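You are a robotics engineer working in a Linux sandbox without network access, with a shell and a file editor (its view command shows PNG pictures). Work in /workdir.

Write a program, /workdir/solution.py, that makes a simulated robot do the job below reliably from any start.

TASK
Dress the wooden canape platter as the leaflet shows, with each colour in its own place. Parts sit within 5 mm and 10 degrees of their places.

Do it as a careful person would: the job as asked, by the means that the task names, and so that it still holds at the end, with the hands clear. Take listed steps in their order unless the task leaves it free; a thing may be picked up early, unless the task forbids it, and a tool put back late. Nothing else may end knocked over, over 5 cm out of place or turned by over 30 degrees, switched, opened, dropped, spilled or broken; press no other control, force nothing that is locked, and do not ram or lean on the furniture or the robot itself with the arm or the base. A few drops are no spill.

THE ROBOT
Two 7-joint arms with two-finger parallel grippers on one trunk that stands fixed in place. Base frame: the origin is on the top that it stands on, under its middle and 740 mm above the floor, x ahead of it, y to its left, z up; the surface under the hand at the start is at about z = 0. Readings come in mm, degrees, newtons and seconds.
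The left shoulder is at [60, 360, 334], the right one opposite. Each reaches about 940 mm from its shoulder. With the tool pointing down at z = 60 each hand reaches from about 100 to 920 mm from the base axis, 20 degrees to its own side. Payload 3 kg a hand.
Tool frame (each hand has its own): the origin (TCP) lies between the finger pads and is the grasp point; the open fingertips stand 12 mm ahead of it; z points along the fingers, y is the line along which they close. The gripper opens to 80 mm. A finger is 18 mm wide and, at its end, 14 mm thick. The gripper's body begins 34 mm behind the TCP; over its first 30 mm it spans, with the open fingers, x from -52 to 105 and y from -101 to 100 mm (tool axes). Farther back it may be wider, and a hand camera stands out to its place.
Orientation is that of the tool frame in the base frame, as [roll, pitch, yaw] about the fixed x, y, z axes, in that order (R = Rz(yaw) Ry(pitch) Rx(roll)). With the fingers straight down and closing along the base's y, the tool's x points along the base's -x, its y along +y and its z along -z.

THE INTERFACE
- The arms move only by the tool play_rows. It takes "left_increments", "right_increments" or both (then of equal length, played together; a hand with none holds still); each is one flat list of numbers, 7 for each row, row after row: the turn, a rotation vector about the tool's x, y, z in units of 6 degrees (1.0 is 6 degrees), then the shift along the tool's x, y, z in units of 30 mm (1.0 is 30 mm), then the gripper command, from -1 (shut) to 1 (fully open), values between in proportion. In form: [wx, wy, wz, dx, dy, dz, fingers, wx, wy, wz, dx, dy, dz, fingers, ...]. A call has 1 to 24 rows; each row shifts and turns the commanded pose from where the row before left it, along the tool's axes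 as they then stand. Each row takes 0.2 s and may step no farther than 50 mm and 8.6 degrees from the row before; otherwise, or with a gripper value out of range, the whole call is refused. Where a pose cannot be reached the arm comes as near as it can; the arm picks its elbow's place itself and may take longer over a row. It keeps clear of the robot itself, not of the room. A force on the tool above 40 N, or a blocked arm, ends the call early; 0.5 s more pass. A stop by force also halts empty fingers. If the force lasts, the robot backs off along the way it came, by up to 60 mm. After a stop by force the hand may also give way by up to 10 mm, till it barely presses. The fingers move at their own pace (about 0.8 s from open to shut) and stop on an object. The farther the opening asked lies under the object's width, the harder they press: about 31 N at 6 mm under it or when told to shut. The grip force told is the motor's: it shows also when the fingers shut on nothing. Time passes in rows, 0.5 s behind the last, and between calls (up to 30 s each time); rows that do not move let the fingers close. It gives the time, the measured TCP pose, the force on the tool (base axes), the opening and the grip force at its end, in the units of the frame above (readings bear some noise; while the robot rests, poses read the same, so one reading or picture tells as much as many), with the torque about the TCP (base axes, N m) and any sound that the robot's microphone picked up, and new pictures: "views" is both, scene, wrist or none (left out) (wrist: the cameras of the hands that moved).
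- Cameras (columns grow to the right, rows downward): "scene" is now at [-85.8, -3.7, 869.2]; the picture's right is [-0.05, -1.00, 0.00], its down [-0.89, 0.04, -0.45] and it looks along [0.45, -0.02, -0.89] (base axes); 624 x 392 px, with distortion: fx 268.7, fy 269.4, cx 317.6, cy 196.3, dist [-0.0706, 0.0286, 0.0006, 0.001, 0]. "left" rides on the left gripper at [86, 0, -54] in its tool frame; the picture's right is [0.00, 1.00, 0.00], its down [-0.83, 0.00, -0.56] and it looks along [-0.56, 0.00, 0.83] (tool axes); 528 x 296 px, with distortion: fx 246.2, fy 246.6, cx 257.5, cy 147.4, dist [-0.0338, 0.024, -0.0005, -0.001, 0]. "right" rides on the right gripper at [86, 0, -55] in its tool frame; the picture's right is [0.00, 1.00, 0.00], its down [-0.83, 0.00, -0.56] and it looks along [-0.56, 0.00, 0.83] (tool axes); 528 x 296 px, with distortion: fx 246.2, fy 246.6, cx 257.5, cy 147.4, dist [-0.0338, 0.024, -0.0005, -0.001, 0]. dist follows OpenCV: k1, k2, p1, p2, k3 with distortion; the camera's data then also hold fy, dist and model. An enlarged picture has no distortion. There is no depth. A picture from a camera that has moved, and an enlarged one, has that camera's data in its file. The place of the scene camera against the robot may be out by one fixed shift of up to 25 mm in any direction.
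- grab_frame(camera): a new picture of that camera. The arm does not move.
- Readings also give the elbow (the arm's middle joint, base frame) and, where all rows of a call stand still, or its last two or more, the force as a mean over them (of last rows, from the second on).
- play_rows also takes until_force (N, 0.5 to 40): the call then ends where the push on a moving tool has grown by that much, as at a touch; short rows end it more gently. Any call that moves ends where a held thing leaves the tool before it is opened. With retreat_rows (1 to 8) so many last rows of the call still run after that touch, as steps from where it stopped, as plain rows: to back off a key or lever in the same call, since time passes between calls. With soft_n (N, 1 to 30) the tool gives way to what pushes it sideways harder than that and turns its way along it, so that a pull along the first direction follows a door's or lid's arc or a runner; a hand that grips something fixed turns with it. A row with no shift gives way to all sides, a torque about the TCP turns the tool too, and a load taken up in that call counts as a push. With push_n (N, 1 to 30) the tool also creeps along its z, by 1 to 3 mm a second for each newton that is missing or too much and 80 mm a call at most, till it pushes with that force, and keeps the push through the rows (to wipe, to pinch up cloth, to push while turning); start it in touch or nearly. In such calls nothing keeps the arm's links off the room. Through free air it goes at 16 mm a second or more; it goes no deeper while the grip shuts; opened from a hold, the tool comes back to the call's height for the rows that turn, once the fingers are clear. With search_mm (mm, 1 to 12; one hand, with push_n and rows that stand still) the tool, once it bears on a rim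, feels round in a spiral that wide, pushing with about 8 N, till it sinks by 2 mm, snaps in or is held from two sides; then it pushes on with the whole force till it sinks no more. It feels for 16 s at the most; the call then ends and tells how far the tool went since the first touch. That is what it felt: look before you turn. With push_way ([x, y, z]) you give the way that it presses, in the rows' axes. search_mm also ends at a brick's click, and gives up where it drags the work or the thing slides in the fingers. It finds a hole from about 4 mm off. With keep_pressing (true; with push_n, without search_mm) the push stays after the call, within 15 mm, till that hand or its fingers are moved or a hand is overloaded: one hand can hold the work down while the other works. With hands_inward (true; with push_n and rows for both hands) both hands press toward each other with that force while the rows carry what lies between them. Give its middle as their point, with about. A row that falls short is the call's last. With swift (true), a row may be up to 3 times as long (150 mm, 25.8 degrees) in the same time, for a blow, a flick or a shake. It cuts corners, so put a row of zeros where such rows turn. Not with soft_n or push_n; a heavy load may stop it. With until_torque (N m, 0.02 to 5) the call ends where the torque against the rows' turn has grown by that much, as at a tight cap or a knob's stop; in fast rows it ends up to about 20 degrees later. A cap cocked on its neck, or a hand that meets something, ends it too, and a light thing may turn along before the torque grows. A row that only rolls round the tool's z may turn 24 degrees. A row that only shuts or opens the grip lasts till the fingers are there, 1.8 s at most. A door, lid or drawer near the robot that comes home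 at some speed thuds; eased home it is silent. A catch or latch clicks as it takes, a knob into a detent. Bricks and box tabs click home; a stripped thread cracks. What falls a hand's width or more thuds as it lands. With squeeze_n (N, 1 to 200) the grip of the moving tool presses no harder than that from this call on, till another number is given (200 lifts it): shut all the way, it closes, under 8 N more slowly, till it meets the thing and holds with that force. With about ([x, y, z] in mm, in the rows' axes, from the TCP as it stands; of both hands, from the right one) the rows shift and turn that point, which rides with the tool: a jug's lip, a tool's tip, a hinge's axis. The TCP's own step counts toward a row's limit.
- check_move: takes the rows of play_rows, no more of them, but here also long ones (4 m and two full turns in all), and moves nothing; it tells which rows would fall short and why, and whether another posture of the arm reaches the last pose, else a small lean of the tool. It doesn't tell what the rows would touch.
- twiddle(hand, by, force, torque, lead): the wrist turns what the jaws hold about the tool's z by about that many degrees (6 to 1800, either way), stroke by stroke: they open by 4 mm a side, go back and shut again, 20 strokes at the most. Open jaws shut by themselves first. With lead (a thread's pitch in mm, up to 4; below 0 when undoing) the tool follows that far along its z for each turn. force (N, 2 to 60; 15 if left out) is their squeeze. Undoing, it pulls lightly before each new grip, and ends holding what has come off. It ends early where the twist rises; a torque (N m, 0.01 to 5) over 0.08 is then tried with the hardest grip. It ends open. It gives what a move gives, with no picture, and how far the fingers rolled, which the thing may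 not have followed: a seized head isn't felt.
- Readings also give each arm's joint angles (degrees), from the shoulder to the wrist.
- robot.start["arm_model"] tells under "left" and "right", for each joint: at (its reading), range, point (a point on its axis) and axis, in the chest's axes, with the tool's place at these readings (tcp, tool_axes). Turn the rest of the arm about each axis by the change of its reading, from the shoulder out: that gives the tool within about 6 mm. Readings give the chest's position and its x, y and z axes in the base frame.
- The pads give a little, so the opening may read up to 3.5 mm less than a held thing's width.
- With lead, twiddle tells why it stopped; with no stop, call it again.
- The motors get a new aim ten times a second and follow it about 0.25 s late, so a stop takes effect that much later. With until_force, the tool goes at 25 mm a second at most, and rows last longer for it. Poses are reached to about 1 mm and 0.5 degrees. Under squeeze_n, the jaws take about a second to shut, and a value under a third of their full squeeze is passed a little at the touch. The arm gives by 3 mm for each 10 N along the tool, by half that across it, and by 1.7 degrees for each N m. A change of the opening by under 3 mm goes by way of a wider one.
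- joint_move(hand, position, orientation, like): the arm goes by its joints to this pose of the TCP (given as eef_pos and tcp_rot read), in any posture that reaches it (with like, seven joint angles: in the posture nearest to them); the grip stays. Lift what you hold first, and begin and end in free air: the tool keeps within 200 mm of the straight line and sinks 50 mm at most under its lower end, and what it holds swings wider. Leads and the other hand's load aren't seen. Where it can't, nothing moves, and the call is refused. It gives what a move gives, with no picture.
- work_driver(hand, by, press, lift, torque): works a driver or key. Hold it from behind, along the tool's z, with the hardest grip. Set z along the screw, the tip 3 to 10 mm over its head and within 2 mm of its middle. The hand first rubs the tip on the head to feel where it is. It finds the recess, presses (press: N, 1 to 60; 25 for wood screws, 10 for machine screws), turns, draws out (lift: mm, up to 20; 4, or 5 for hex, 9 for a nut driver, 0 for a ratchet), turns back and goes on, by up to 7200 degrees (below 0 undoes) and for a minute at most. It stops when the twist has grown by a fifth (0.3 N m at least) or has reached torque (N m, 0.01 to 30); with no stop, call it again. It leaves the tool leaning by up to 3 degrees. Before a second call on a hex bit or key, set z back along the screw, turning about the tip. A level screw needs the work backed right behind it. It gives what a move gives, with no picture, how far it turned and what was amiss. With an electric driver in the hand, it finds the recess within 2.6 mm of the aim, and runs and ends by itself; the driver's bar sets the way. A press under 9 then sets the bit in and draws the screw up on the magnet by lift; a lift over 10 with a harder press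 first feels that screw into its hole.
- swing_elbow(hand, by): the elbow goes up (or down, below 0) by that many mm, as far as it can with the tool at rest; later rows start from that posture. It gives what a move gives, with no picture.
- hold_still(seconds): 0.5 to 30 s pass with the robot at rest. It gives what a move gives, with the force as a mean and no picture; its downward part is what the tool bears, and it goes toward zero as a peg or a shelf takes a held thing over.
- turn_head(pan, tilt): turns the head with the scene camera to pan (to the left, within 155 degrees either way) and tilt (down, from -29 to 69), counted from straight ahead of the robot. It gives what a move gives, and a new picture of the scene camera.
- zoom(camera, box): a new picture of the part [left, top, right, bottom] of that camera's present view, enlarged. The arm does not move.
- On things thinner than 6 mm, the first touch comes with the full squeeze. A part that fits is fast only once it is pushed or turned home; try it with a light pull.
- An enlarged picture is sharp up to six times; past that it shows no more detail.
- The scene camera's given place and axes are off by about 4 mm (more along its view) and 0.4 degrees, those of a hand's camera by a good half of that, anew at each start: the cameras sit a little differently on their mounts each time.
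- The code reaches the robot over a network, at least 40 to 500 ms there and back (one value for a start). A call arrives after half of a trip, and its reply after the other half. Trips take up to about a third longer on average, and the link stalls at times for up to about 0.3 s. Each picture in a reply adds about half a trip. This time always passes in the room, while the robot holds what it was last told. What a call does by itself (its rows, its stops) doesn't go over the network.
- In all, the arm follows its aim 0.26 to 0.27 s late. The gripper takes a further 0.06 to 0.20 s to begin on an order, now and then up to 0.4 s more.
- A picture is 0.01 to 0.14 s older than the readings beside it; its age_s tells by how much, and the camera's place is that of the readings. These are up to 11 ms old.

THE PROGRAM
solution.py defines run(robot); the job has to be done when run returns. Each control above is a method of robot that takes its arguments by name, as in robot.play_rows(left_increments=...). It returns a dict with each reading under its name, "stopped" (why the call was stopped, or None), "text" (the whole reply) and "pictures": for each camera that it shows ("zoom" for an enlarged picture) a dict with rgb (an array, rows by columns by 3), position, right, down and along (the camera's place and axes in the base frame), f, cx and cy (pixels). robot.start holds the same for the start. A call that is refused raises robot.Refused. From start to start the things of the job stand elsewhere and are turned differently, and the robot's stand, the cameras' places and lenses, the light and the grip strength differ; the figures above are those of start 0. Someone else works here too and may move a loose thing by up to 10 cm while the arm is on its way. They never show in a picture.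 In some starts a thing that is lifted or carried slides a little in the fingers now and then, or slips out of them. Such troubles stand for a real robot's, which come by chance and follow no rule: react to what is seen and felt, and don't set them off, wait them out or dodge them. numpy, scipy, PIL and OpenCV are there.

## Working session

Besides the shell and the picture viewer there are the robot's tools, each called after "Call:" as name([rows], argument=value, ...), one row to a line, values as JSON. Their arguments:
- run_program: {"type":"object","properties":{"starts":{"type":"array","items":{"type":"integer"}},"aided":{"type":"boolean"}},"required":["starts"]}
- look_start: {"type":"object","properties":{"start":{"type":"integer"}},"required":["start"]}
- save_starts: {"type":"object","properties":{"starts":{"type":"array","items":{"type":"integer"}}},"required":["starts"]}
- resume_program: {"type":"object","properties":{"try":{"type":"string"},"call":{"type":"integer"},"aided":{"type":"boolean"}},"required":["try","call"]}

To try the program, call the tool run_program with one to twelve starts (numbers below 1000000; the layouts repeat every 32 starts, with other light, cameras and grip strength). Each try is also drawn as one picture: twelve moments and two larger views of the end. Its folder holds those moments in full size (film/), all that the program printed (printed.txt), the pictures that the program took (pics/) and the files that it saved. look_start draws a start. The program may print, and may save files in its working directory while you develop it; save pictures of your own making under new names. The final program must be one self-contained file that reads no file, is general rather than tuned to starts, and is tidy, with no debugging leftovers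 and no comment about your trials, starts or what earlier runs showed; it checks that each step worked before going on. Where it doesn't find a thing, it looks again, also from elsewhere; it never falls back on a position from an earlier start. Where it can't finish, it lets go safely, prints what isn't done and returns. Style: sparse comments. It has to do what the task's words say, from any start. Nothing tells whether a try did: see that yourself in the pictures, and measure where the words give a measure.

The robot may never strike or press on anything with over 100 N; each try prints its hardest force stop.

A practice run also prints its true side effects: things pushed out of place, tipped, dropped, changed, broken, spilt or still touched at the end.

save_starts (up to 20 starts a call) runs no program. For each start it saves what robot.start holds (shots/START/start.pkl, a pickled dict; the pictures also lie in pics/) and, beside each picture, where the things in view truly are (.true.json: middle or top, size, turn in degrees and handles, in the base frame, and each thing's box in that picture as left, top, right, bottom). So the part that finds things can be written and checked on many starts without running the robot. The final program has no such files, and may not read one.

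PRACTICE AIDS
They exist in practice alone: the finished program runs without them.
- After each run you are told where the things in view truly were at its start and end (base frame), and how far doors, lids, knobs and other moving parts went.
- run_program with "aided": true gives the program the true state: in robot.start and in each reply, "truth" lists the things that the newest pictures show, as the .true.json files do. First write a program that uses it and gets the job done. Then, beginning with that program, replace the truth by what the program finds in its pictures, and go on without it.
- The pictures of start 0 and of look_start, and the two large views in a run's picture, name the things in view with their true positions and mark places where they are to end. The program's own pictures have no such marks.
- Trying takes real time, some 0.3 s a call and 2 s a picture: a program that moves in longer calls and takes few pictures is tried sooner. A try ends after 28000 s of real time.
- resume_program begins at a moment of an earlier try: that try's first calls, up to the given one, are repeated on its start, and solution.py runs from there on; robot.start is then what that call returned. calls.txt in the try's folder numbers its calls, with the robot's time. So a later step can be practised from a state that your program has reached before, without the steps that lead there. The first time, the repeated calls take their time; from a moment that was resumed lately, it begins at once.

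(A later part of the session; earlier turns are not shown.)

Call:
run_program(starts=[327,330,334,341,344,350,351,329,335,336,338,321], aided=false)

```text
start 327: the program ran to its end; ended at 1103 s after 400 calls; force stops 0; side effects: none; picture: runs/033_start327/film.png
truly, at the start (base frame, mm): canape platter middle [368.0, -78.0, 24.0], turned 150.0 degrees; tart shell middle [493.0, 318.0, 8.0], turned 145.0 degrees; beetroot cup middle [450.0, -256.0, 15.0], turned -11.0 degrees; mozzarella pearl middle [382.0, -470.0, 11.0], turned -20.0 degrees; salmon cone middle [387.0, 105.0, 11.0], turned -67.0 degrees; tart shell middle [321.0, 178.0, 12.0], turned 105.0 degrees; cucumber cup middle [495.0, -439.0, 11.0], turned -119.0 degrees; cherry tomato middle [179.0, -365.0, 11.0], turned 39.0 degrees; avocado cone middle [590.0, 276.0, 11.0], turned -158.0 degrees; tart shell middle [235.0, 306.0, 12.0], turned -45.0 degrees; beetroot cup middle [619.0, -289.0, 11.0], turned -145.0 degrees; mozzarella pearl middle [404.0, -416.0, 11.0], turned 126.0 degrees; avocado cone middle [468.0, 113.0, 11.0], turned -52.0 degrees; tart shell middle [321.0, 292.0, 12.0], turned 145.0 degrees; cucumber cup middle [143.0, -232.0, 11.0], turned 134.0 degrees; cherry tomato middle [480.0, -340.0, 15.0], turned 90.0 degrees
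truly, at the end (base frame, mm): canape platter middle [368.0, -78.0, 24.0], turned 150.0 degrees; tart shell middle [292.0, 4.0, 23.0], turned 104.0 degrees; beetroot cup middle [476.0, -106.0, 30.0], turned -5.0 degrees; mozzarella pearl middle [354.0, -33.0, 47.0], turned 57.0 degrees; salmon cone middle [253.0, -61.0, 67.0], turned -87.0 degrees; tart shell middle [476.0, -107.0, 23.0], turned 69.0 degrees; cucumber cup middle [292.0, 3.0, 30.0], turned -45.0 degrees; cherry tomato middle [291.0, 3.0, 47.0], turned 70.0 degrees; avocado cone middle [315.0, -98.0, 67.0], turned -27.0 degrees; tart shell middle [353.0, -35.0, 23.0], turned -25.0 degrees; beetroot cup middle [355.0, -33.0, 30.0], turned -57.0 degrees; mozzarella pearl middle [477.0, -107.0, 47.0], turned -173.0 degrees; avocado cone middle [378.0, -134.0, 67.0], turned -16.0 degrees; tart shell middle [415.0, -70.0, 23.0], turned 115.0 degrees; cucumber cup middle [414.0, -71.0, 30.0], turned 145.0 degrees; cherry tomato middle [414.0, -71.0, 47.0], turned 130.0 degrees
The platter is dressed.

start 330: the program ran to its end; ended at 1364 s after 504 calls; force stops 0; side effects: none; picture: runs/033_start330/film.png
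truly, at the start (base frame, mm): canape platter middle [386.0, 7.0, 24.0], turned -90.0 degrees; tart shell middle [247.0, 95.0, 8.0], turned -123.0 degrees; beetroot cup middle [283.0, -307.0, 15.0], turned 41.0 degrees; mozzarella pearl middle [373.0, -431.0, 11.0], turned -28.0 degrees; salmon cone middle [648.0, 280.0, 11.0], turned 134.0 degrees; tart shell middle [149.0, 215.0, 8.0], turned 29.0 degrees; cucumber cup middle [253.0, -104.0, 11.0], turned -98.0 degrees; cherry tomato middle [185.0, -202.0, 11.0], turned 15.0 degrees; avocado cone middle [550.0, 382.0, 11.0], turned 163.0 degrees; tart shell middle [437.0, 373.0, 8.0], turned -2.0 degrees; beetroot cup middle [239.0, 5.0, 11.0], turned -158.0 degrees; mozzarella pearl middle [368.0, -374.0, 11.0], turned 23.0 degrees; avocado cone middle [547.0, 180.0, 11.0], turned -46.0 degrees; tart shell middle [515.0, 68.0, 8.0], turned -98.0 degrees; cucumber cup middle [335.0, -203.0, 15.0], turned 40.0 degrees; cherry tomato middle [458.0, -414.0, 11.0], turned 82.0 degrees
truly, at the end (base frame, mm): canape platter middle [386.0, 7.0, 24.0], turned -90.0 degrees; tart shell middle [356.0, 114.0, 23.0], turned -128.0 degrees; beetroot cup middle [356.0, -27.0, 30.0], turned 60.0 degrees; mozzarella pearl middle [356.0, -28.0, 47.0], turned 49.0 degrees; salmon cone middle [430.0, 115.0, 67.0], turned -104.0 degrees; tart shell middle [356.0, -28.0, 23.0], turned 31.0 degrees; cucumber cup middle [356.0, 41.0, 30.0], turned -108.0 degrees; cherry tomato middle [356.0, 42.0, 47.0], turned 7.0 degrees; avocado cone middle [430.0, 43.0, 67.0], turned -134.0 degrees; tart shell middle [356.0, -99.0, 23.0], turned 149.0 degrees; beetroot cup middle [355.0, 114.0, 30.0], turned -160.0 degrees; mozzarella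 pearl middle [355.0, 115.0, 47.0], turned 72.0 degrees; avocado cone middle [430.0, -29.0, 67.0], turned -117.0 degrees; tart shell middle [357.0, 43.0, 23.0], turned -92.0 degrees; cucumber cup middle [355.0, -97.0, 30.0], turned 74.0 degrees; cherry tomato middle [355.0, -98.0, 47.0], turned 94.0 degrees
the fingers do not get down to the avocado
the fingers do not get down to the avocado
the fingers do not get down to the avocado
The platter is dressed.

start 334: the program ran to its end; ended at 1930 s after 536 calls; force stops 0; side effects: none; picture: runs/033_start334/film.png
truly, at the start (base frame, mm): canape platter middle [290.0, -600.0, 24.0], turned -90.0 degrees; tart shell middle [279.0, -294.0, 12.0], turned -88.0 degrees; beetroot cup middle [36.0, -895.0, 11.0], turned -2.0 degrees; mozzarella pearl middle [146.0, -634.0, 11.0], turned -93.0 degrees; salmon cone middle [101.0, -186.0, 11.0], turned -33.0 degrees; tart shell middle [137.0, -491.0, 8.0], turned -167.0 degrees; cucumber cup middle [394.0, -509.0, 11.0], turned 2.0 degrees; cherry tomato middle [41.0, -740.0, 11.0], turned 118.0 degrees; avocado cone middle [405.0, -453.0, 11.0], turned 85.0 degrees; tart shell middle [425.0, -236.0, 8.0], turned -149.0 degrees; beetroot cup middle [175.0, -683.0, 11.0], turned 127.0 degrees; mozzarella pearl middle [290.0, -986.0, 11.0], turned 120.0 degrees; avocado cone middle [419.0, -578.0, 11.0], turned 49.0 degrees; tart shell middle [198.0, -405.0, 12.0], turned 85.0 degrees; cucumber cup middle [430.0, -743.0, 11.0], turned -7.0 degrees; cherry tomato middle [-8.0, -677.0, 11.0], turned 65.0 degrees
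truly, at the end (base frame, mm): canape platter middle [290.0, -600.0, 24.0], turned -90.0 degrees; tart shell middle [259.0, -563.0, 23.0], turned 75.0 degrees; beetroot cup middle [260.0, -636.0, 30.0], turned 17.0 degrees; mozzarella pearl middle [260.0, -492.0, 47.0], turned -72.0 degrees; salmon cone middle [335.0, -492.0, 67.0], turned -22.0 degrees; tart shell middle [260.0, -491.0, 23.0], turned 164.0 degrees; cucumber cup middle [260.0, -561.0, 30.0], turned -67.0 degrees; cherry tomato middle [260.0, -561.0, 47.0], turned 134.0 degrees; avocado cone middle [334.0, -636.0, 67.0], turned 109.0 degrees; tart shell middle [260.0, -708.0, 23.0], turned -136.0 degrees; beetroot cup middle [260.0, -492.0, 30.0], turned 148.0 degrees; mozzarella pearl middle [262.0, -637.0, 48.0], turned 115.0 degrees; avocado cone middle [334.0, -563.0, 67.0], turned 96.0 degrees; tart shell middle [260.0, -636.0, 23.0], turned -16.0 degrees; cucumber cup middle [258.0, -708.0, 30.0], turned -49.0 degrees; cherry tomato middle [258.0, -708.0, 47.0], turned 87.0 degrees
the avocado slipped out of the fingers
The platter is dressed.

start 341: the program ran to its end; ended at 1045 s after 422 calls; force stops 0; side effects: none; picture: runs/033_start341/film.png
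truly, at the start (base frame, mm): canape platter middle [390.0, 0.0, 24.0], turned -90.0 degrees; tart shell middle [98.0, 78.0, 8.0], turned -22.0 degrees; beetroot cup middle [222.0, -164.0, 11.0], turned 86.0 degrees; mozzarella pearl middle [270.0, -41.0, 11.0], turned 60.0 degrees; salmon cone middle [686.0, 309.0, 11.0], turned -69.0 degrees; tart shell middle [381.0, 256.0, 12.0], turned 100.0 degrees; cucumber cup middle [296.0, -291.0, 15.0], turned -164.0 degrees; cherry tomato middle [193.0, -336.0, 11.0], turned 165.0 degrees; avocado cone middle [272.0, 131.0, 11.0], turned -99.0 degrees; tart shell middle [195.0, 5.0, 8.0], turned -22.0 degrees; beetroot cup middle [244.0, -241.0, 11.0], turned 29.0 degrees; mozzarella pearl middle [367.0, -286.0, 15.0], turned 92.0 degrees; avocado cone middle [472.0, 343.0, 11.0], turned -134.0 degrees; tart shell middle [508.0, 125.0, 8.0], turned 133.0 degrees; cucumber cup middle [281.0, 66.0, 11.0], turned -137.0 degrees; cherry tomato middle [532.0, -402.0, 11.0], turned -20.0 degrees
truly, at the end (base frame, mm): canape platter middle [390.0, 0.0, 24.0], turned -90.0 degrees; tart shell middle [359.0, -37.0, 23.0], turned -79.0 degrees; beetroot cup middle [361.0, 106.0, 30.0], turned 85.0 degrees; mozzarella pearl middle [361.0, 107.0, 47.0], turned 87.0 degrees; salmon cone middle [434.0, -108.0, 67.0], turned 148.0 degrees; tart shell middle [360.0, 106.0, 23.0], turned 96.0 degrees; cucumber cup middle [359.0, -110.0, 30.0], turned -156.0 degrees; cherry tomato middle [360.0, 33.0, 47.0], turned 142.0 degrees; avocado cone middle [434.0, 36.0, 67.0], turned -140.0 degrees; tart shell middle [360.0, 35.0, 23.0], turned -38.0 degrees; beetroot cup middle [359.0, -36.0, 30.0], turned 81.0 degrees; mozzarella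 pearl middle [359.0, -35.0, 47.0], turned 106.0 degrees; avocado cone middle [434.0, -36.0, 67.0], turned -113.0 degrees; tart shell middle [360.0, -109.0, 23.0], turned 165.0 degrees; cucumber cup middle [361.0, 33.0, 30.0], turned -136.0 degrees; cherry tomato middle [359.0, -109.0, 47.0], turned 52.0 degrees
the tart is no longer where it was
The platter is dressed.

start 344: the program ran to its end; ended at 1525 s after 490 calls; force stops 0; side effects: none; picture: runs/033_start344/film.png
truly, at the start (base frame, mm): canape platter middle [263.0, -6.0, 24.0], turned 166.0 degrees; tart shell middle [277.0, 399.0, 8.0], turned -172.0 degrees; beetroot cup middle [487.0, -272.0, 15.0], turned -24.0 degrees; mozzarella pearl middle [340.0, -413.0, 11.0], turned 137.0 degrees; salmon cone middle [489.0, 175.0, 11.0], turned 82.0 degrees; tart shell middle [293.0, 261.0, 12.0], turned -155.0 degrees; cucumber cup middle [651.0, -298.0, 11.0], turned -171.0 degrees; cherry tomato middle [514.0, -117.0, 11.0], turned -131.0 degrees; avocado cone middle [491.0, 86.0, 11.0], turned 34.0 degrees; tart shell middle [145.0, 211.0, 8.0], turned 120.0 degrees; beetroot cup middle [411.0, -275.0, 15.0], turned -111.0 degrees; mozzarella pearl middle [275.0, -377.0, 11.0], turned 34.0 degrees; avocado cone middle [531.0, -9.0, 11.0], turned -15.0 degrees; tart shell middle [413.0, 152.0, 8.0], turned -178.0 degrees; cucumber cup middle [436.0, -383.0, 11.0], turned 36.0 degrees; cherry tomato middle [203.0, -259.0, 11.0], turned 98.0 degrees
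truly, at the end (base frame, mm): canape platter middle [263.0, -6.0, 24.0], turned 166.0 degrees; tart shell middle [166.0, 49.0, 23.0], turned -45.0 degrees; beetroot cup middle [235.0, 31.0, 30.0], turned 64.0 degrees; mozzarella pearl middle [235.0, 32.0, 47.0], turned -124.0 degrees; salmon cone middle [148.0, -20.0, 67.0], turned -25.0 degrees; tart shell middle [305.0, 13.0, 23.0], turned -152.0 degrees; cucumber cup middle [164.0, 48.0, 30.0], turned -12.0 degrees; cherry tomato middle [306.0, 13.0, 47.0], turned -72.0 degrees; avocado cone middle [217.0, -40.0, 67.0], turned 151.0 degrees; tart shell middle [236.0, 31.0, 23.0], turned -140.0 degrees; beetroot cup middle [377.0, -6.0, 30.0], turned -101.0 degrees; mozzarella pearl middle [377.0, -5.0, 47.0], turned 50.0 degrees; avocado cone middle [286.0, -57.0, 67.0], turned 153.0 degrees; tart shell middle [376.0, -4.0, 23.0], turned 173.0 degrees; cucumber cup middle [307.0, 13.0, 30.0], turned 45.0 degrees; cherry tomato middle [163.0, 48.0, 47.0], turned 128.0 degrees
the cucumber is no longer where it was
The platter is dressed.

start 350: the program ran to its end; ended at 1431 s after 502 calls; force stops 0; side effects: none; picture: runs/033_start350/film.png
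truly, at the start (base frame, mm): canape platter middle [390.0, 0.0, 24.0], turned -90.0 degrees; tart shell middle [193.0, -83.0, 8.0], turned -61.0 degrees; beetroot cup middle [275.0, -15.0, 11.0], turned -167.0 degrees; mozzarella pearl middle [286.0, -426.0, 11.0], turned -43.0 degrees; salmon cone middle [207.0, 97.0, 11.0], turned 154.0 degrees; tart shell middle [255.0, 410.0, 8.0], turned -91.0 degrees; cucumber cup middle [344.0, -300.0, 15.0], turned 51.0 degrees; cherry tomato middle [534.0, -138.0, 11.0], turned 10.0 degrees; avocado cone middle [650.0, 291.0, 11.0], turned -85.0 degrees; tart shell middle [567.0, 358.0, 8.0], turned 131.0 degrees; beetroot cup middle [281.0, -149.0, 11.0], turned 46.0 degrees; mozzarella pearl middle [166.0, -161.0, 11.0], turned -135.0 degrees; avocado cone middle [498.0, 86.0, 11.0], turned -167.0 degrees; tart shell middle [510.0, 0.0, 8.0], turned 51.0 degrees; cucumber cup middle [615.0, -253.0, 11.0], turned -75.0 degrees; cherry tomato middle [544.0, -78.0, 11.0], turned 94.0 degrees
truly, at the end (base frame, mm): canape platter middle [390.0, 0.0, 24.0], turned -90.0 degrees; tart shell middle [360.0, 37.0, 23.0], turned -102.0 degrees; beetroot cup middle [360.0, 109.0, 30.0], turned -145.0 degrees; mozzarella pearl middle [360.0, -37.0, 47.0], turned -94.0 degrees; salmon cone middle [434.0, -108.0, 67.0], turned -123.0 degrees; tart shell middle [359.0, -107.0, 23.0], turned -22.0 degrees; cucumber cup middle [359.0, 36.0, 30.0], turned 124.0 degrees; cherry tomato middle [358.0, -107.0, 47.0], turned -6.0 degrees; avocado cone middle [434.0, -36.0, 67.0], turned -138.0 degrees; tart shell middle [359.0, -36.0, 23.0], turned 89.0 degrees; beetroot cup middle [359.0, -36.0, 30.0], turned 47.0 degrees; mozzarella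 pearl middle [360.0, 109.0, 47.0], turned -81.0 degrees; avocado cone middle [434.0, 37.0, 67.0], turned -114.0 degrees; tart shell middle [360.0, 108.0, 23.0], turned 68.0 degrees; cucumber cup middle [358.0, -108.0, 30.0], turned 25.0 degrees; cherry tomato middle [359.0, 36.0, 47.0], turned 71.0 degrees
The platter is dressed.

start 351: the program ran to its end; ended at 1353 s after 498 calls; force stops 0; side effects: none; picture: runs/033_start351/film.png
truly, at the start (base frame, mm): canape platter middle [273.0, -158.0, 24.0], turned 0.0 degrees; tart shell middle [597.0, 265.0, 8.0], turned 177.0 degrees; beetroot cup middle [299.0, -28.0, 11.0], turned -148.0 degrees; mozzarella pearl middle [327.0, -526.0, 11.0], turned 131.0 degrees; salmon cone middle [413.0, -11.0, 11.0], turned 49.0 degrees; tart shell middle [531.0, -49.0, 8.0], turned 42.0 degrees; cucumber cup middle [380.0, -300.0, 15.0], turned -109.0 degrees; avocado cone middle [319.0, 206.0, 16.0], turned 128.0 degrees; tart shell middle [229.0, 281.0, 8.0], turned -29.0 degrees; beetroot cup middle [481.0, -194.0, 11.0], turned -86.0 degrees; mozzarella pearl middle [207.0, -319.0, 11.0], turned 135.0 degrees; avocado cone middle [675.0, 177.0, 11.0], turned 29.0 degrees; tart shell middle [255.0, 148.0, 12.0], turned 134.0 degrees; cucumber cup middle [551.0, -352.0, 11.0], turned 3.0 degrees; cherry tomato middle [481.0, -252.0, 11.0], turned -5.0 degrees; salmon cone middle [557.0, -184.0, 11.0], turned -180.0 degrees
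truly, at the end (base frame, mm): canape platter middle [273.0, -158.0, 24.0], turned 0.0 degrees; tart shell middle [310.0, -189.0, 23.0], turned 109.0 degrees; beetroot cup middle [164.0, -190.0, 30.0], turned -99.0 degrees; mozzarella pearl middle [311.0, -189.0, 47.0], turned -173.0 degrees; salmon cone middle [165.0, -114.0, 67.0], turned -64.0 degrees; tart shell middle [382.0, -186.0, 23.0], turned 31.0 degrees; cucumber cup middle [237.0, -188.0, 30.0], turned -162.0 degrees; cherry tomato middle [382.0, -184.0, 47.0], turned 72.0 degrees; avocado cone middle [237.0, -114.0, 67.0], turned -87.0 degrees; tart shell middle [237.0, -189.0, 23.0], turned -9.0 degrees; beetroot cup middle [310.0, -188.0, 30.0], turned -121.0 degrees; mozzarella pearl middle [165.0, -192.0, 47.0], turned 125.0 degrees; avocado cone middle [308.0, -114.0, 67.0], turned -34.0 degrees; tart shell middle [164.0, -190.0, 23.0], turned 142.0 degrees; cucumber cup middle [383.0, -183.0, 30.0], turned 44.0 degrees; cherry tomato middle [237.0, -189.0, 47.0], turned -51.0 degrees
the tart was not caught
joint_move was refused: it found no way there; nothing moved
the avocado does not go into its place
The platter is dressed.

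start 329: the program ran to its end; ended at 4399 s after 1730 calls; force stops 0; side effects: none; picture: runs/033_start329/film.png
truly, at the start (base frame, mm): canape platter middle [399.0, -100.0, 24.0], turned -88.0 degrees; tart shell middle [361.0, 222.0, 12.0], turned -20.0 degrees; beetroot cup middle [270.0, -508.0, 11.0], turned -91.0 degrees; mozzarella pearl middle [203.0, -53.0, 11.0], turned -171.0 degrees; salmon cone middle [278.0, -38.0, 11.0], turned 170.0 degrees; tart shell middle [277.0, 133.0, 12.0], turned 107.0 degrees; cucumber cup middle [527.0, -206.0, 11.0], turned -10.0 degrees; cherry tomato middle [193.0, -158.0, 11.0], turned -178.0 degrees; avocado cone middle [538.0, 54.0, 11.0], turned 177.0 degrees; tart shell middle [133.0, 213.0, 8.0], turned -69.0 degrees; beetroot cup middle [543.0, -477.0, 11.0], turned 73.0 degrees; mozzarella pearl middle [632.0, -421.0, 11.0], turned -45.0 degrees; avocado cone middle [601.0, 269.0, 11.0], turned 165.0 degrees; tart shell middle [357.0, 133.0, 12.0], turned 141.0 degrees; cucumber cup middle [375.0, -339.0, 15.0], turned 175.0 degrees; cherry tomato middle [643.0, -356.0, 11.0], turned 147.0 degrees
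truly, at the end (base frame, mm): canape platter middle [399.0, -100.0, 24.0], turned -88.0 degrees; tart shell middle [369.0, -139.0, 23.0], turned -40.0 degrees; beetroot cup middle [270.0, -508.0, 11.0], turned -91.0 degrees; mozzarella pearl middle [203.0, -53.0, 11.0], turned -171.0 degrees; salmon cone middle [278.0, -38.0, 11.0], turned 170.0 degrees; tart shell middle [366.0, -66.0, 23.0], turned 117.0 degrees; cucumber cup middle [527.0, -206.0, 11.0], turned -10.0 degrees; cherry tomato middle [193.0, -158.0, 11.0], turned -178.0 degrees; avocado cone middle [538.0, 54.0, 11.0], turned 177.0 degrees; tart shell middle [135.0, 299.0, 8.0], turned -69.0 degrees; beetroot cup middle [543.0, -477.0, 11.0], turned 73.0 degrees; mozzarella pearl middle [632.0, -421.0, 11.0], turned -45.0 degrees; avocado cone middle [601.0, 269.0, 11.0], turned 165.0 degrees; tart shell middle [363.0, 5.0, 23.0], turned 138.0 degrees; cucumber cup middle [375.0, -339.0, 15.0], turned 175.0 degrees; cherry tomato middle [643.0, -356.0, 11.0], turned 147.0 degrees
the tart is no longer where it was
no tart is to be found
no tart is to be found
no tart is to be found
no tart is to be found
no tart is to be found
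no tart is to be found
no tart is to be found
no tart is to be found
no tart is to be found
no tart is to be found
no tart is to be found
no tart is to be found
no tart is to be found
no tart is to be found
no tart is to be found
the tart has gone from its place
the tart has gone from its place
Giving up: the tart cannot be put in its place
Not done: the platter lacks tart, beetroot, cucumber, beetroot, cucumber, mozzarella, tomato, mozzarella, tomato, salmon, avocado, avocado, salmon.

start 335: the program ran to its end; ended at 1020 s after 415 calls; force stops 0; side effects: none; picture: runs/033_start335/film.png
truly, at the start (base frame, mm): canape platter middle [390.0, 0.0, 24.0], turned -90.0 degrees; tart shell middle [231.0, 135.0, 8.0], turned 73.0 degrees; beetroot cup middle [587.0, -354.0, 11.0], turned -107.0 degrees; mozzarella pearl middle [326.0, -415.0, 11.0], turned -140.0 degrees; salmon cone middle [514.0, 157.0, 11.0], turned -111.0 degrees; tart shell middle [198.0, -44.0, 8.0], turned -165.0 degrees; cucumber cup middle [282.0, 61.0, 11.0], turned 126.0 degrees; cherry tomato middle [614.0, -260.0, 11.0], turned 60.0 degrees; avocado cone middle [505.0, 63.0, 11.0], turned 148.0 degrees; tart shell middle [231.0, 245.0, 12.0], turned -87.0 degrees; beetroot cup middle [358.0, -289.0, 15.0], turned -46.0 degrees; mozzarella pearl middle [532.0, -78.0, 11.0], turned -105.0 degrees; avocado cone middle [681.0, 300.0, 11.0], turned -170.0 degrees; tart shell middle [606.0, 301.0, 8.0], turned 158.0 degrees; cucumber cup middle [172.0, -209.0, 11.0], turned -20.0 degrees; cherry tomato middle [531.0, -23.0, 11.0], turned -89.0 degrees
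truly, at the end (base frame, mm): canape platter middle [390.0, 0.0, 24.0], turned -90.0 degrees; tart shell middle [359.0, 107.0, 23.0], turned 62.0 degrees; beetroot cup middle [359.0, -37.0, 30.0], turned -28.0 degrees; mozzarella pearl middle [358.0, -37.0, 47.0], turned 139.0 degrees; salmon cone middle [433.0, 108.0, 67.0], turned 43.0 degrees; tart shell middle [360.0, 35.0, 23.0], turned 173.0 degrees; cucumber cup middle [361.0, 35.0, 30.0], turned 146.0 degrees; cherry tomato middle [360.0, -109.0, 47.0], turned 175.0 degrees; avocado cone middle [434.0, 36.0, 67.0], turned -77.0 degrees; tart shell middle [359.0, -37.0, 23.0], turned -131.0 degrees; beetroot cup middle [360.0, 108.0, 30.0], turned -18.0 degrees; mozzarella pearl middle [360.0, 108.0, 47.0], turned -101.0 degrees; avocado cone middle [434.0, -36.0, 67.0], turned -108.0 degrees; tart shell middle [360.0, -109.0, 23.0], turned 117.0 degrees; cucumber cup middle [360.0, -108.0, 30.0], turned -19.0 degrees; cherry tomato middle [360.0, 36.0, 47.0], turned -112.0 degrees
The platter is dressed.

start 336: the program ran to its end; ended at 1313 s after 480 calls; force stops 0; side effects: none; picture: runs/033_start336/film.png
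truly, at the start (base frame, mm): canape platter middle [390.0, -100.0, 24.0], turned -90.0 degrees; tart shell middle [105.0, -3.0, 8.0], turned -117.0 degrees; beetroot cup middle [338.0, -386.0, 15.0], turned 112.0 degrees; mozzarella pearl middle [268.0, -101.0, 11.0], turned -37.0 degrees; salmon cone middle [656.0, 120.0, 11.0], turned 173.0 degrees; tart shell middle [420.0, 298.0, 8.0], turned 174.0 degrees; cucumber cup middle [512.0, -67.0, 11.0], turned -66.0 degrees; cherry tomato middle [283.0, -194.0, 11.0], turned 33.0 degrees; avocado cone middle [553.0, 248.0, 11.0], turned 92.0 degrees; tart shell middle [285.0, 232.0, 12.0], turned 23.0 degrees; beetroot cup middle [399.0, -462.0, 11.0], turned 115.0 degrees; mozzarella pearl middle [516.0, -129.0, 11.0], turned -151.0 degrees; avocado cone middle [438.0, 221.0, 16.0], turned 114.0 degrees; tart shell middle [244.0, -34.0, 8.0], turned -75.0 degrees; cucumber cup middle [189.0, -211.0, 11.0], turned -22.0 degrees; cherry tomato middle [505.0, -220.0, 11.0], turned 176.0 degrees
truly, at the end (base frame, mm): canape platter middle [390.0, -100.0, 24.0], turned -90.0 degrees; tart shell middle [360.0, -64.0, 23.0], turned -7.0 degrees; beetroot cup middle [359.0, 7.0, 30.0], turned 163.0 degrees; mozzarella pearl middle [359.0, 7.0, 47.0], turned -13.0 degrees; salmon cone middle [434.0, 8.0, 67.0], turned 126.0 degrees; tart shell middle [360.0, -209.0, 23.0], turned -44.0 degrees; cucumber cup middle [358.0, -64.0, 30.0], turned -57.0 degrees; cherry tomato middle [357.0, -65.0, 47.0], turned 47.0 degrees; avocado cone middle [434.0, -65.0, 67.0], turned -141.0 degrees; tart shell middle [360.0, -137.0, 23.0], turned -35.0 degrees; beetroot cup middle [360.0, -137.0, 30.0], turned -176.0 degrees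; mozzarella pearl middle [359.0, -136.0, 47.0], turned -164.0 degrees; avocado cone middle [433.0, -136.0, 67.0], turned 63.0 degrees; tart shell middle [360.0, 8.0, 23.0], turned -98.0 degrees; cucumber cup middle [359.0, -210.0, 30.0], turned 7.0 degrees; cherry tomato middle [358.0, -210.0, 47.0], turned 160.0 degrees
the fingers do not get down to the avocado
the fingers do not get down to the avocado
The platter is dressed.

start 338: the program ran to its end; ended at 1364 s after 488 calls; force stops 0; side effects: none; picture: runs/033_start338/film.png
truly, at the start (base frame, mm): canape platter middle [390.0, 0.0, 24.0], turned -103.0 degrees; tart shell middle [583.0, 354.0, 8.0], turned 174.0 degrees; beetroot cup middle [117.0, -160.0, 11.0], turned 80.0 degrees; mozzarella pearl middle [531.0, -373.0, 11.0], turned 62.0 degrees; salmon cone middle [685.0, 309.0, 11.0], turned -5.0 degrees; tart shell middle [82.0, 201.0, 8.0], turned -129.0 degrees; cucumber cup middle [257.0, -132.0, 11.0], turned 5.0 degrees; cherry tomato middle [97.0, -220.0, 11.0], turned -73.0 degrees; avocado cone middle [534.0, 105.0, 11.0], turned 0.0 degrees; tart shell middle [330.0, 341.0, 12.0], turned -44.0 degrees; beetroot cup middle [390.0, -237.0, 15.0], turned -94.0 degrees; mozzarella pearl middle [165.0, 56.0, 11.0], turned 135.0 degrees; avocado cone middle [467.0, 349.0, 11.0], turned 126.0 degrees; tart shell middle [188.0, 132.0, 8.0], turned 94.0 degrees; cucumber cup middle [349.0, -379.0, 11.0], turned -6.0 degrees; cherry tomato middle [480.0, -290.0, 15.0], turned 90.0 degrees
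truly, at the end (base frame, mm): canape platter middle [390.0, 0.0, 24.0], turned -103.0 degrees; tart shell middle [337.0, -99.0, 23.0], turned 111.0 degrees; beetroot cup middle [353.0, -29.0, 30.0], turned 89.0 degrees; mozzarella pearl middle [352.0, -29.0, 47.0], turned 124.0 degrees; salmon cone middle [410.0, -116.0, 67.0], turned -122.0 degrees; tart shell middle [354.0, -29.0, 23.0], turned 1.0 degrees; cucumber cup middle [370.0, 40.0, 30.0], turned 31.0 degrees; cherry tomato middle [338.0, -97.0, 47.0], turned -82.0 degrees; avocado cone middle [425.0, -46.0, 67.0], turned -72.0 degrees; tart shell middle [368.0, 41.0, 23.0], turned -4.0 degrees; beetroot cup middle [384.0, 111.0, 30.0], turned -71.0 degrees; mozzarella pearl middle [385.0, 110.0, 47.0], turned 154.0 degrees; avocado cone middle [441.0, 24.0, 67.0], turned -112.0 degrees; tart shell middle [384.0, 110.0, 23.0], turned 65.0 degrees; cucumber cup middle [338.0, -98.0, 30.0], turned -19.0 degrees; cherry tomato middle [369.0, 41.0, 47.0], turned 115.0 degrees
the tart is no longer where it was
the salmon has gone from its place
the avocado has gone from its place
The platter is dressed.

start 321: the program ran to its end; ended at 1372 s after 507 calls; force stops 0; side effects: none; picture: runs/033_start321/film.png
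truly, at the start (base frame, mm): canape platter middle [390.0, 0.0, 24.0], turned -90.0 degrees; tart shell middle [255.0, 93.0, 8.0], turned 141.0 degrees; beetroot cup middle [221.0, -60.0, 11.0], turned 83.0 degrees; mozzarella pearl middle [118.0, -205.0, 11.0], turned 178.0 degrees; salmon cone middle [528.0, 75.0, 11.0], turned -168.0 degrees; tart shell middle [349.0, 304.0, 12.0], turned -56.0 degrees; cucumber cup middle [373.0, -385.0, 11.0], turned -6.0 degrees; cherry tomato middle [287.0, -115.0, 11.0], turned 42.0 degrees; avocado cone middle [526.0, 370.0, 11.0], turned -24.0 degrees; tart shell middle [98.0, 198.0, 8.0], turned 86.0 degrees; beetroot cup middle [192.0, -182.0, 11.0], turned -173.0 degrees; mozzarella pearl middle [488.0, -372.0, 11.0], turned -154.0 degrees; avocado cone middle [511.0, -27.0, 11.0], turned -27.0 degrees; tart shell middle [335.0, 393.0, 8.0], turned 34.0 degrees; cucumber cup middle [376.0, -232.0, 15.0], turned -173.0 degrees; cherry tomato middle [658.0, -226.0, 11.0], turned 72.0 degrees
truly, at the end (base frame, mm): canape platter middle [390.0, 0.0, 24.0], turned -90.0 degrees; tart shell middle [359.0, 108.0, 23.0], turned 128.0 degrees; beetroot cup middle [359.0, 108.0, 30.0], turned 53.0 degrees; mozzarella pearl middle [359.0, 108.0, 47.0], turned 118.0 degrees; salmon cone middle [434.0, 108.0, 67.0], turned 169.0 degrees; tart shell middle [359.0, 35.0, 23.0], turned -59.0 degrees; cucumber cup middle [360.0, -107.0, 30.0], turned -73.0 degrees; cherry tomato middle [358.0, 38.0, 47.0], turned 77.0 degrees; avocado cone middle [433.0, -36.0, 67.0], turned 104.0 degrees; tart shell middle [358.0, -36.0, 23.0], turned 156.0 degrees; beetroot cup middle [358.0, -36.0, 30.0], turned -151.0 degrees; mozzarella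 pearl middle [358.0, -36.0, 47.0], turned -77.0 degrees; avocado cone middle [434.0, 36.0, 67.0], turned 135.0 degrees; tart shell middle [361.0, -109.0, 23.0], turned 165.0 degrees; cucumber cup middle [358.0, 37.0, 30.0], turned -152.0 degrees; cherry tomato middle [361.0, -108.0, 47.0], turned 169.0 degrees
The platter is dressed.
```

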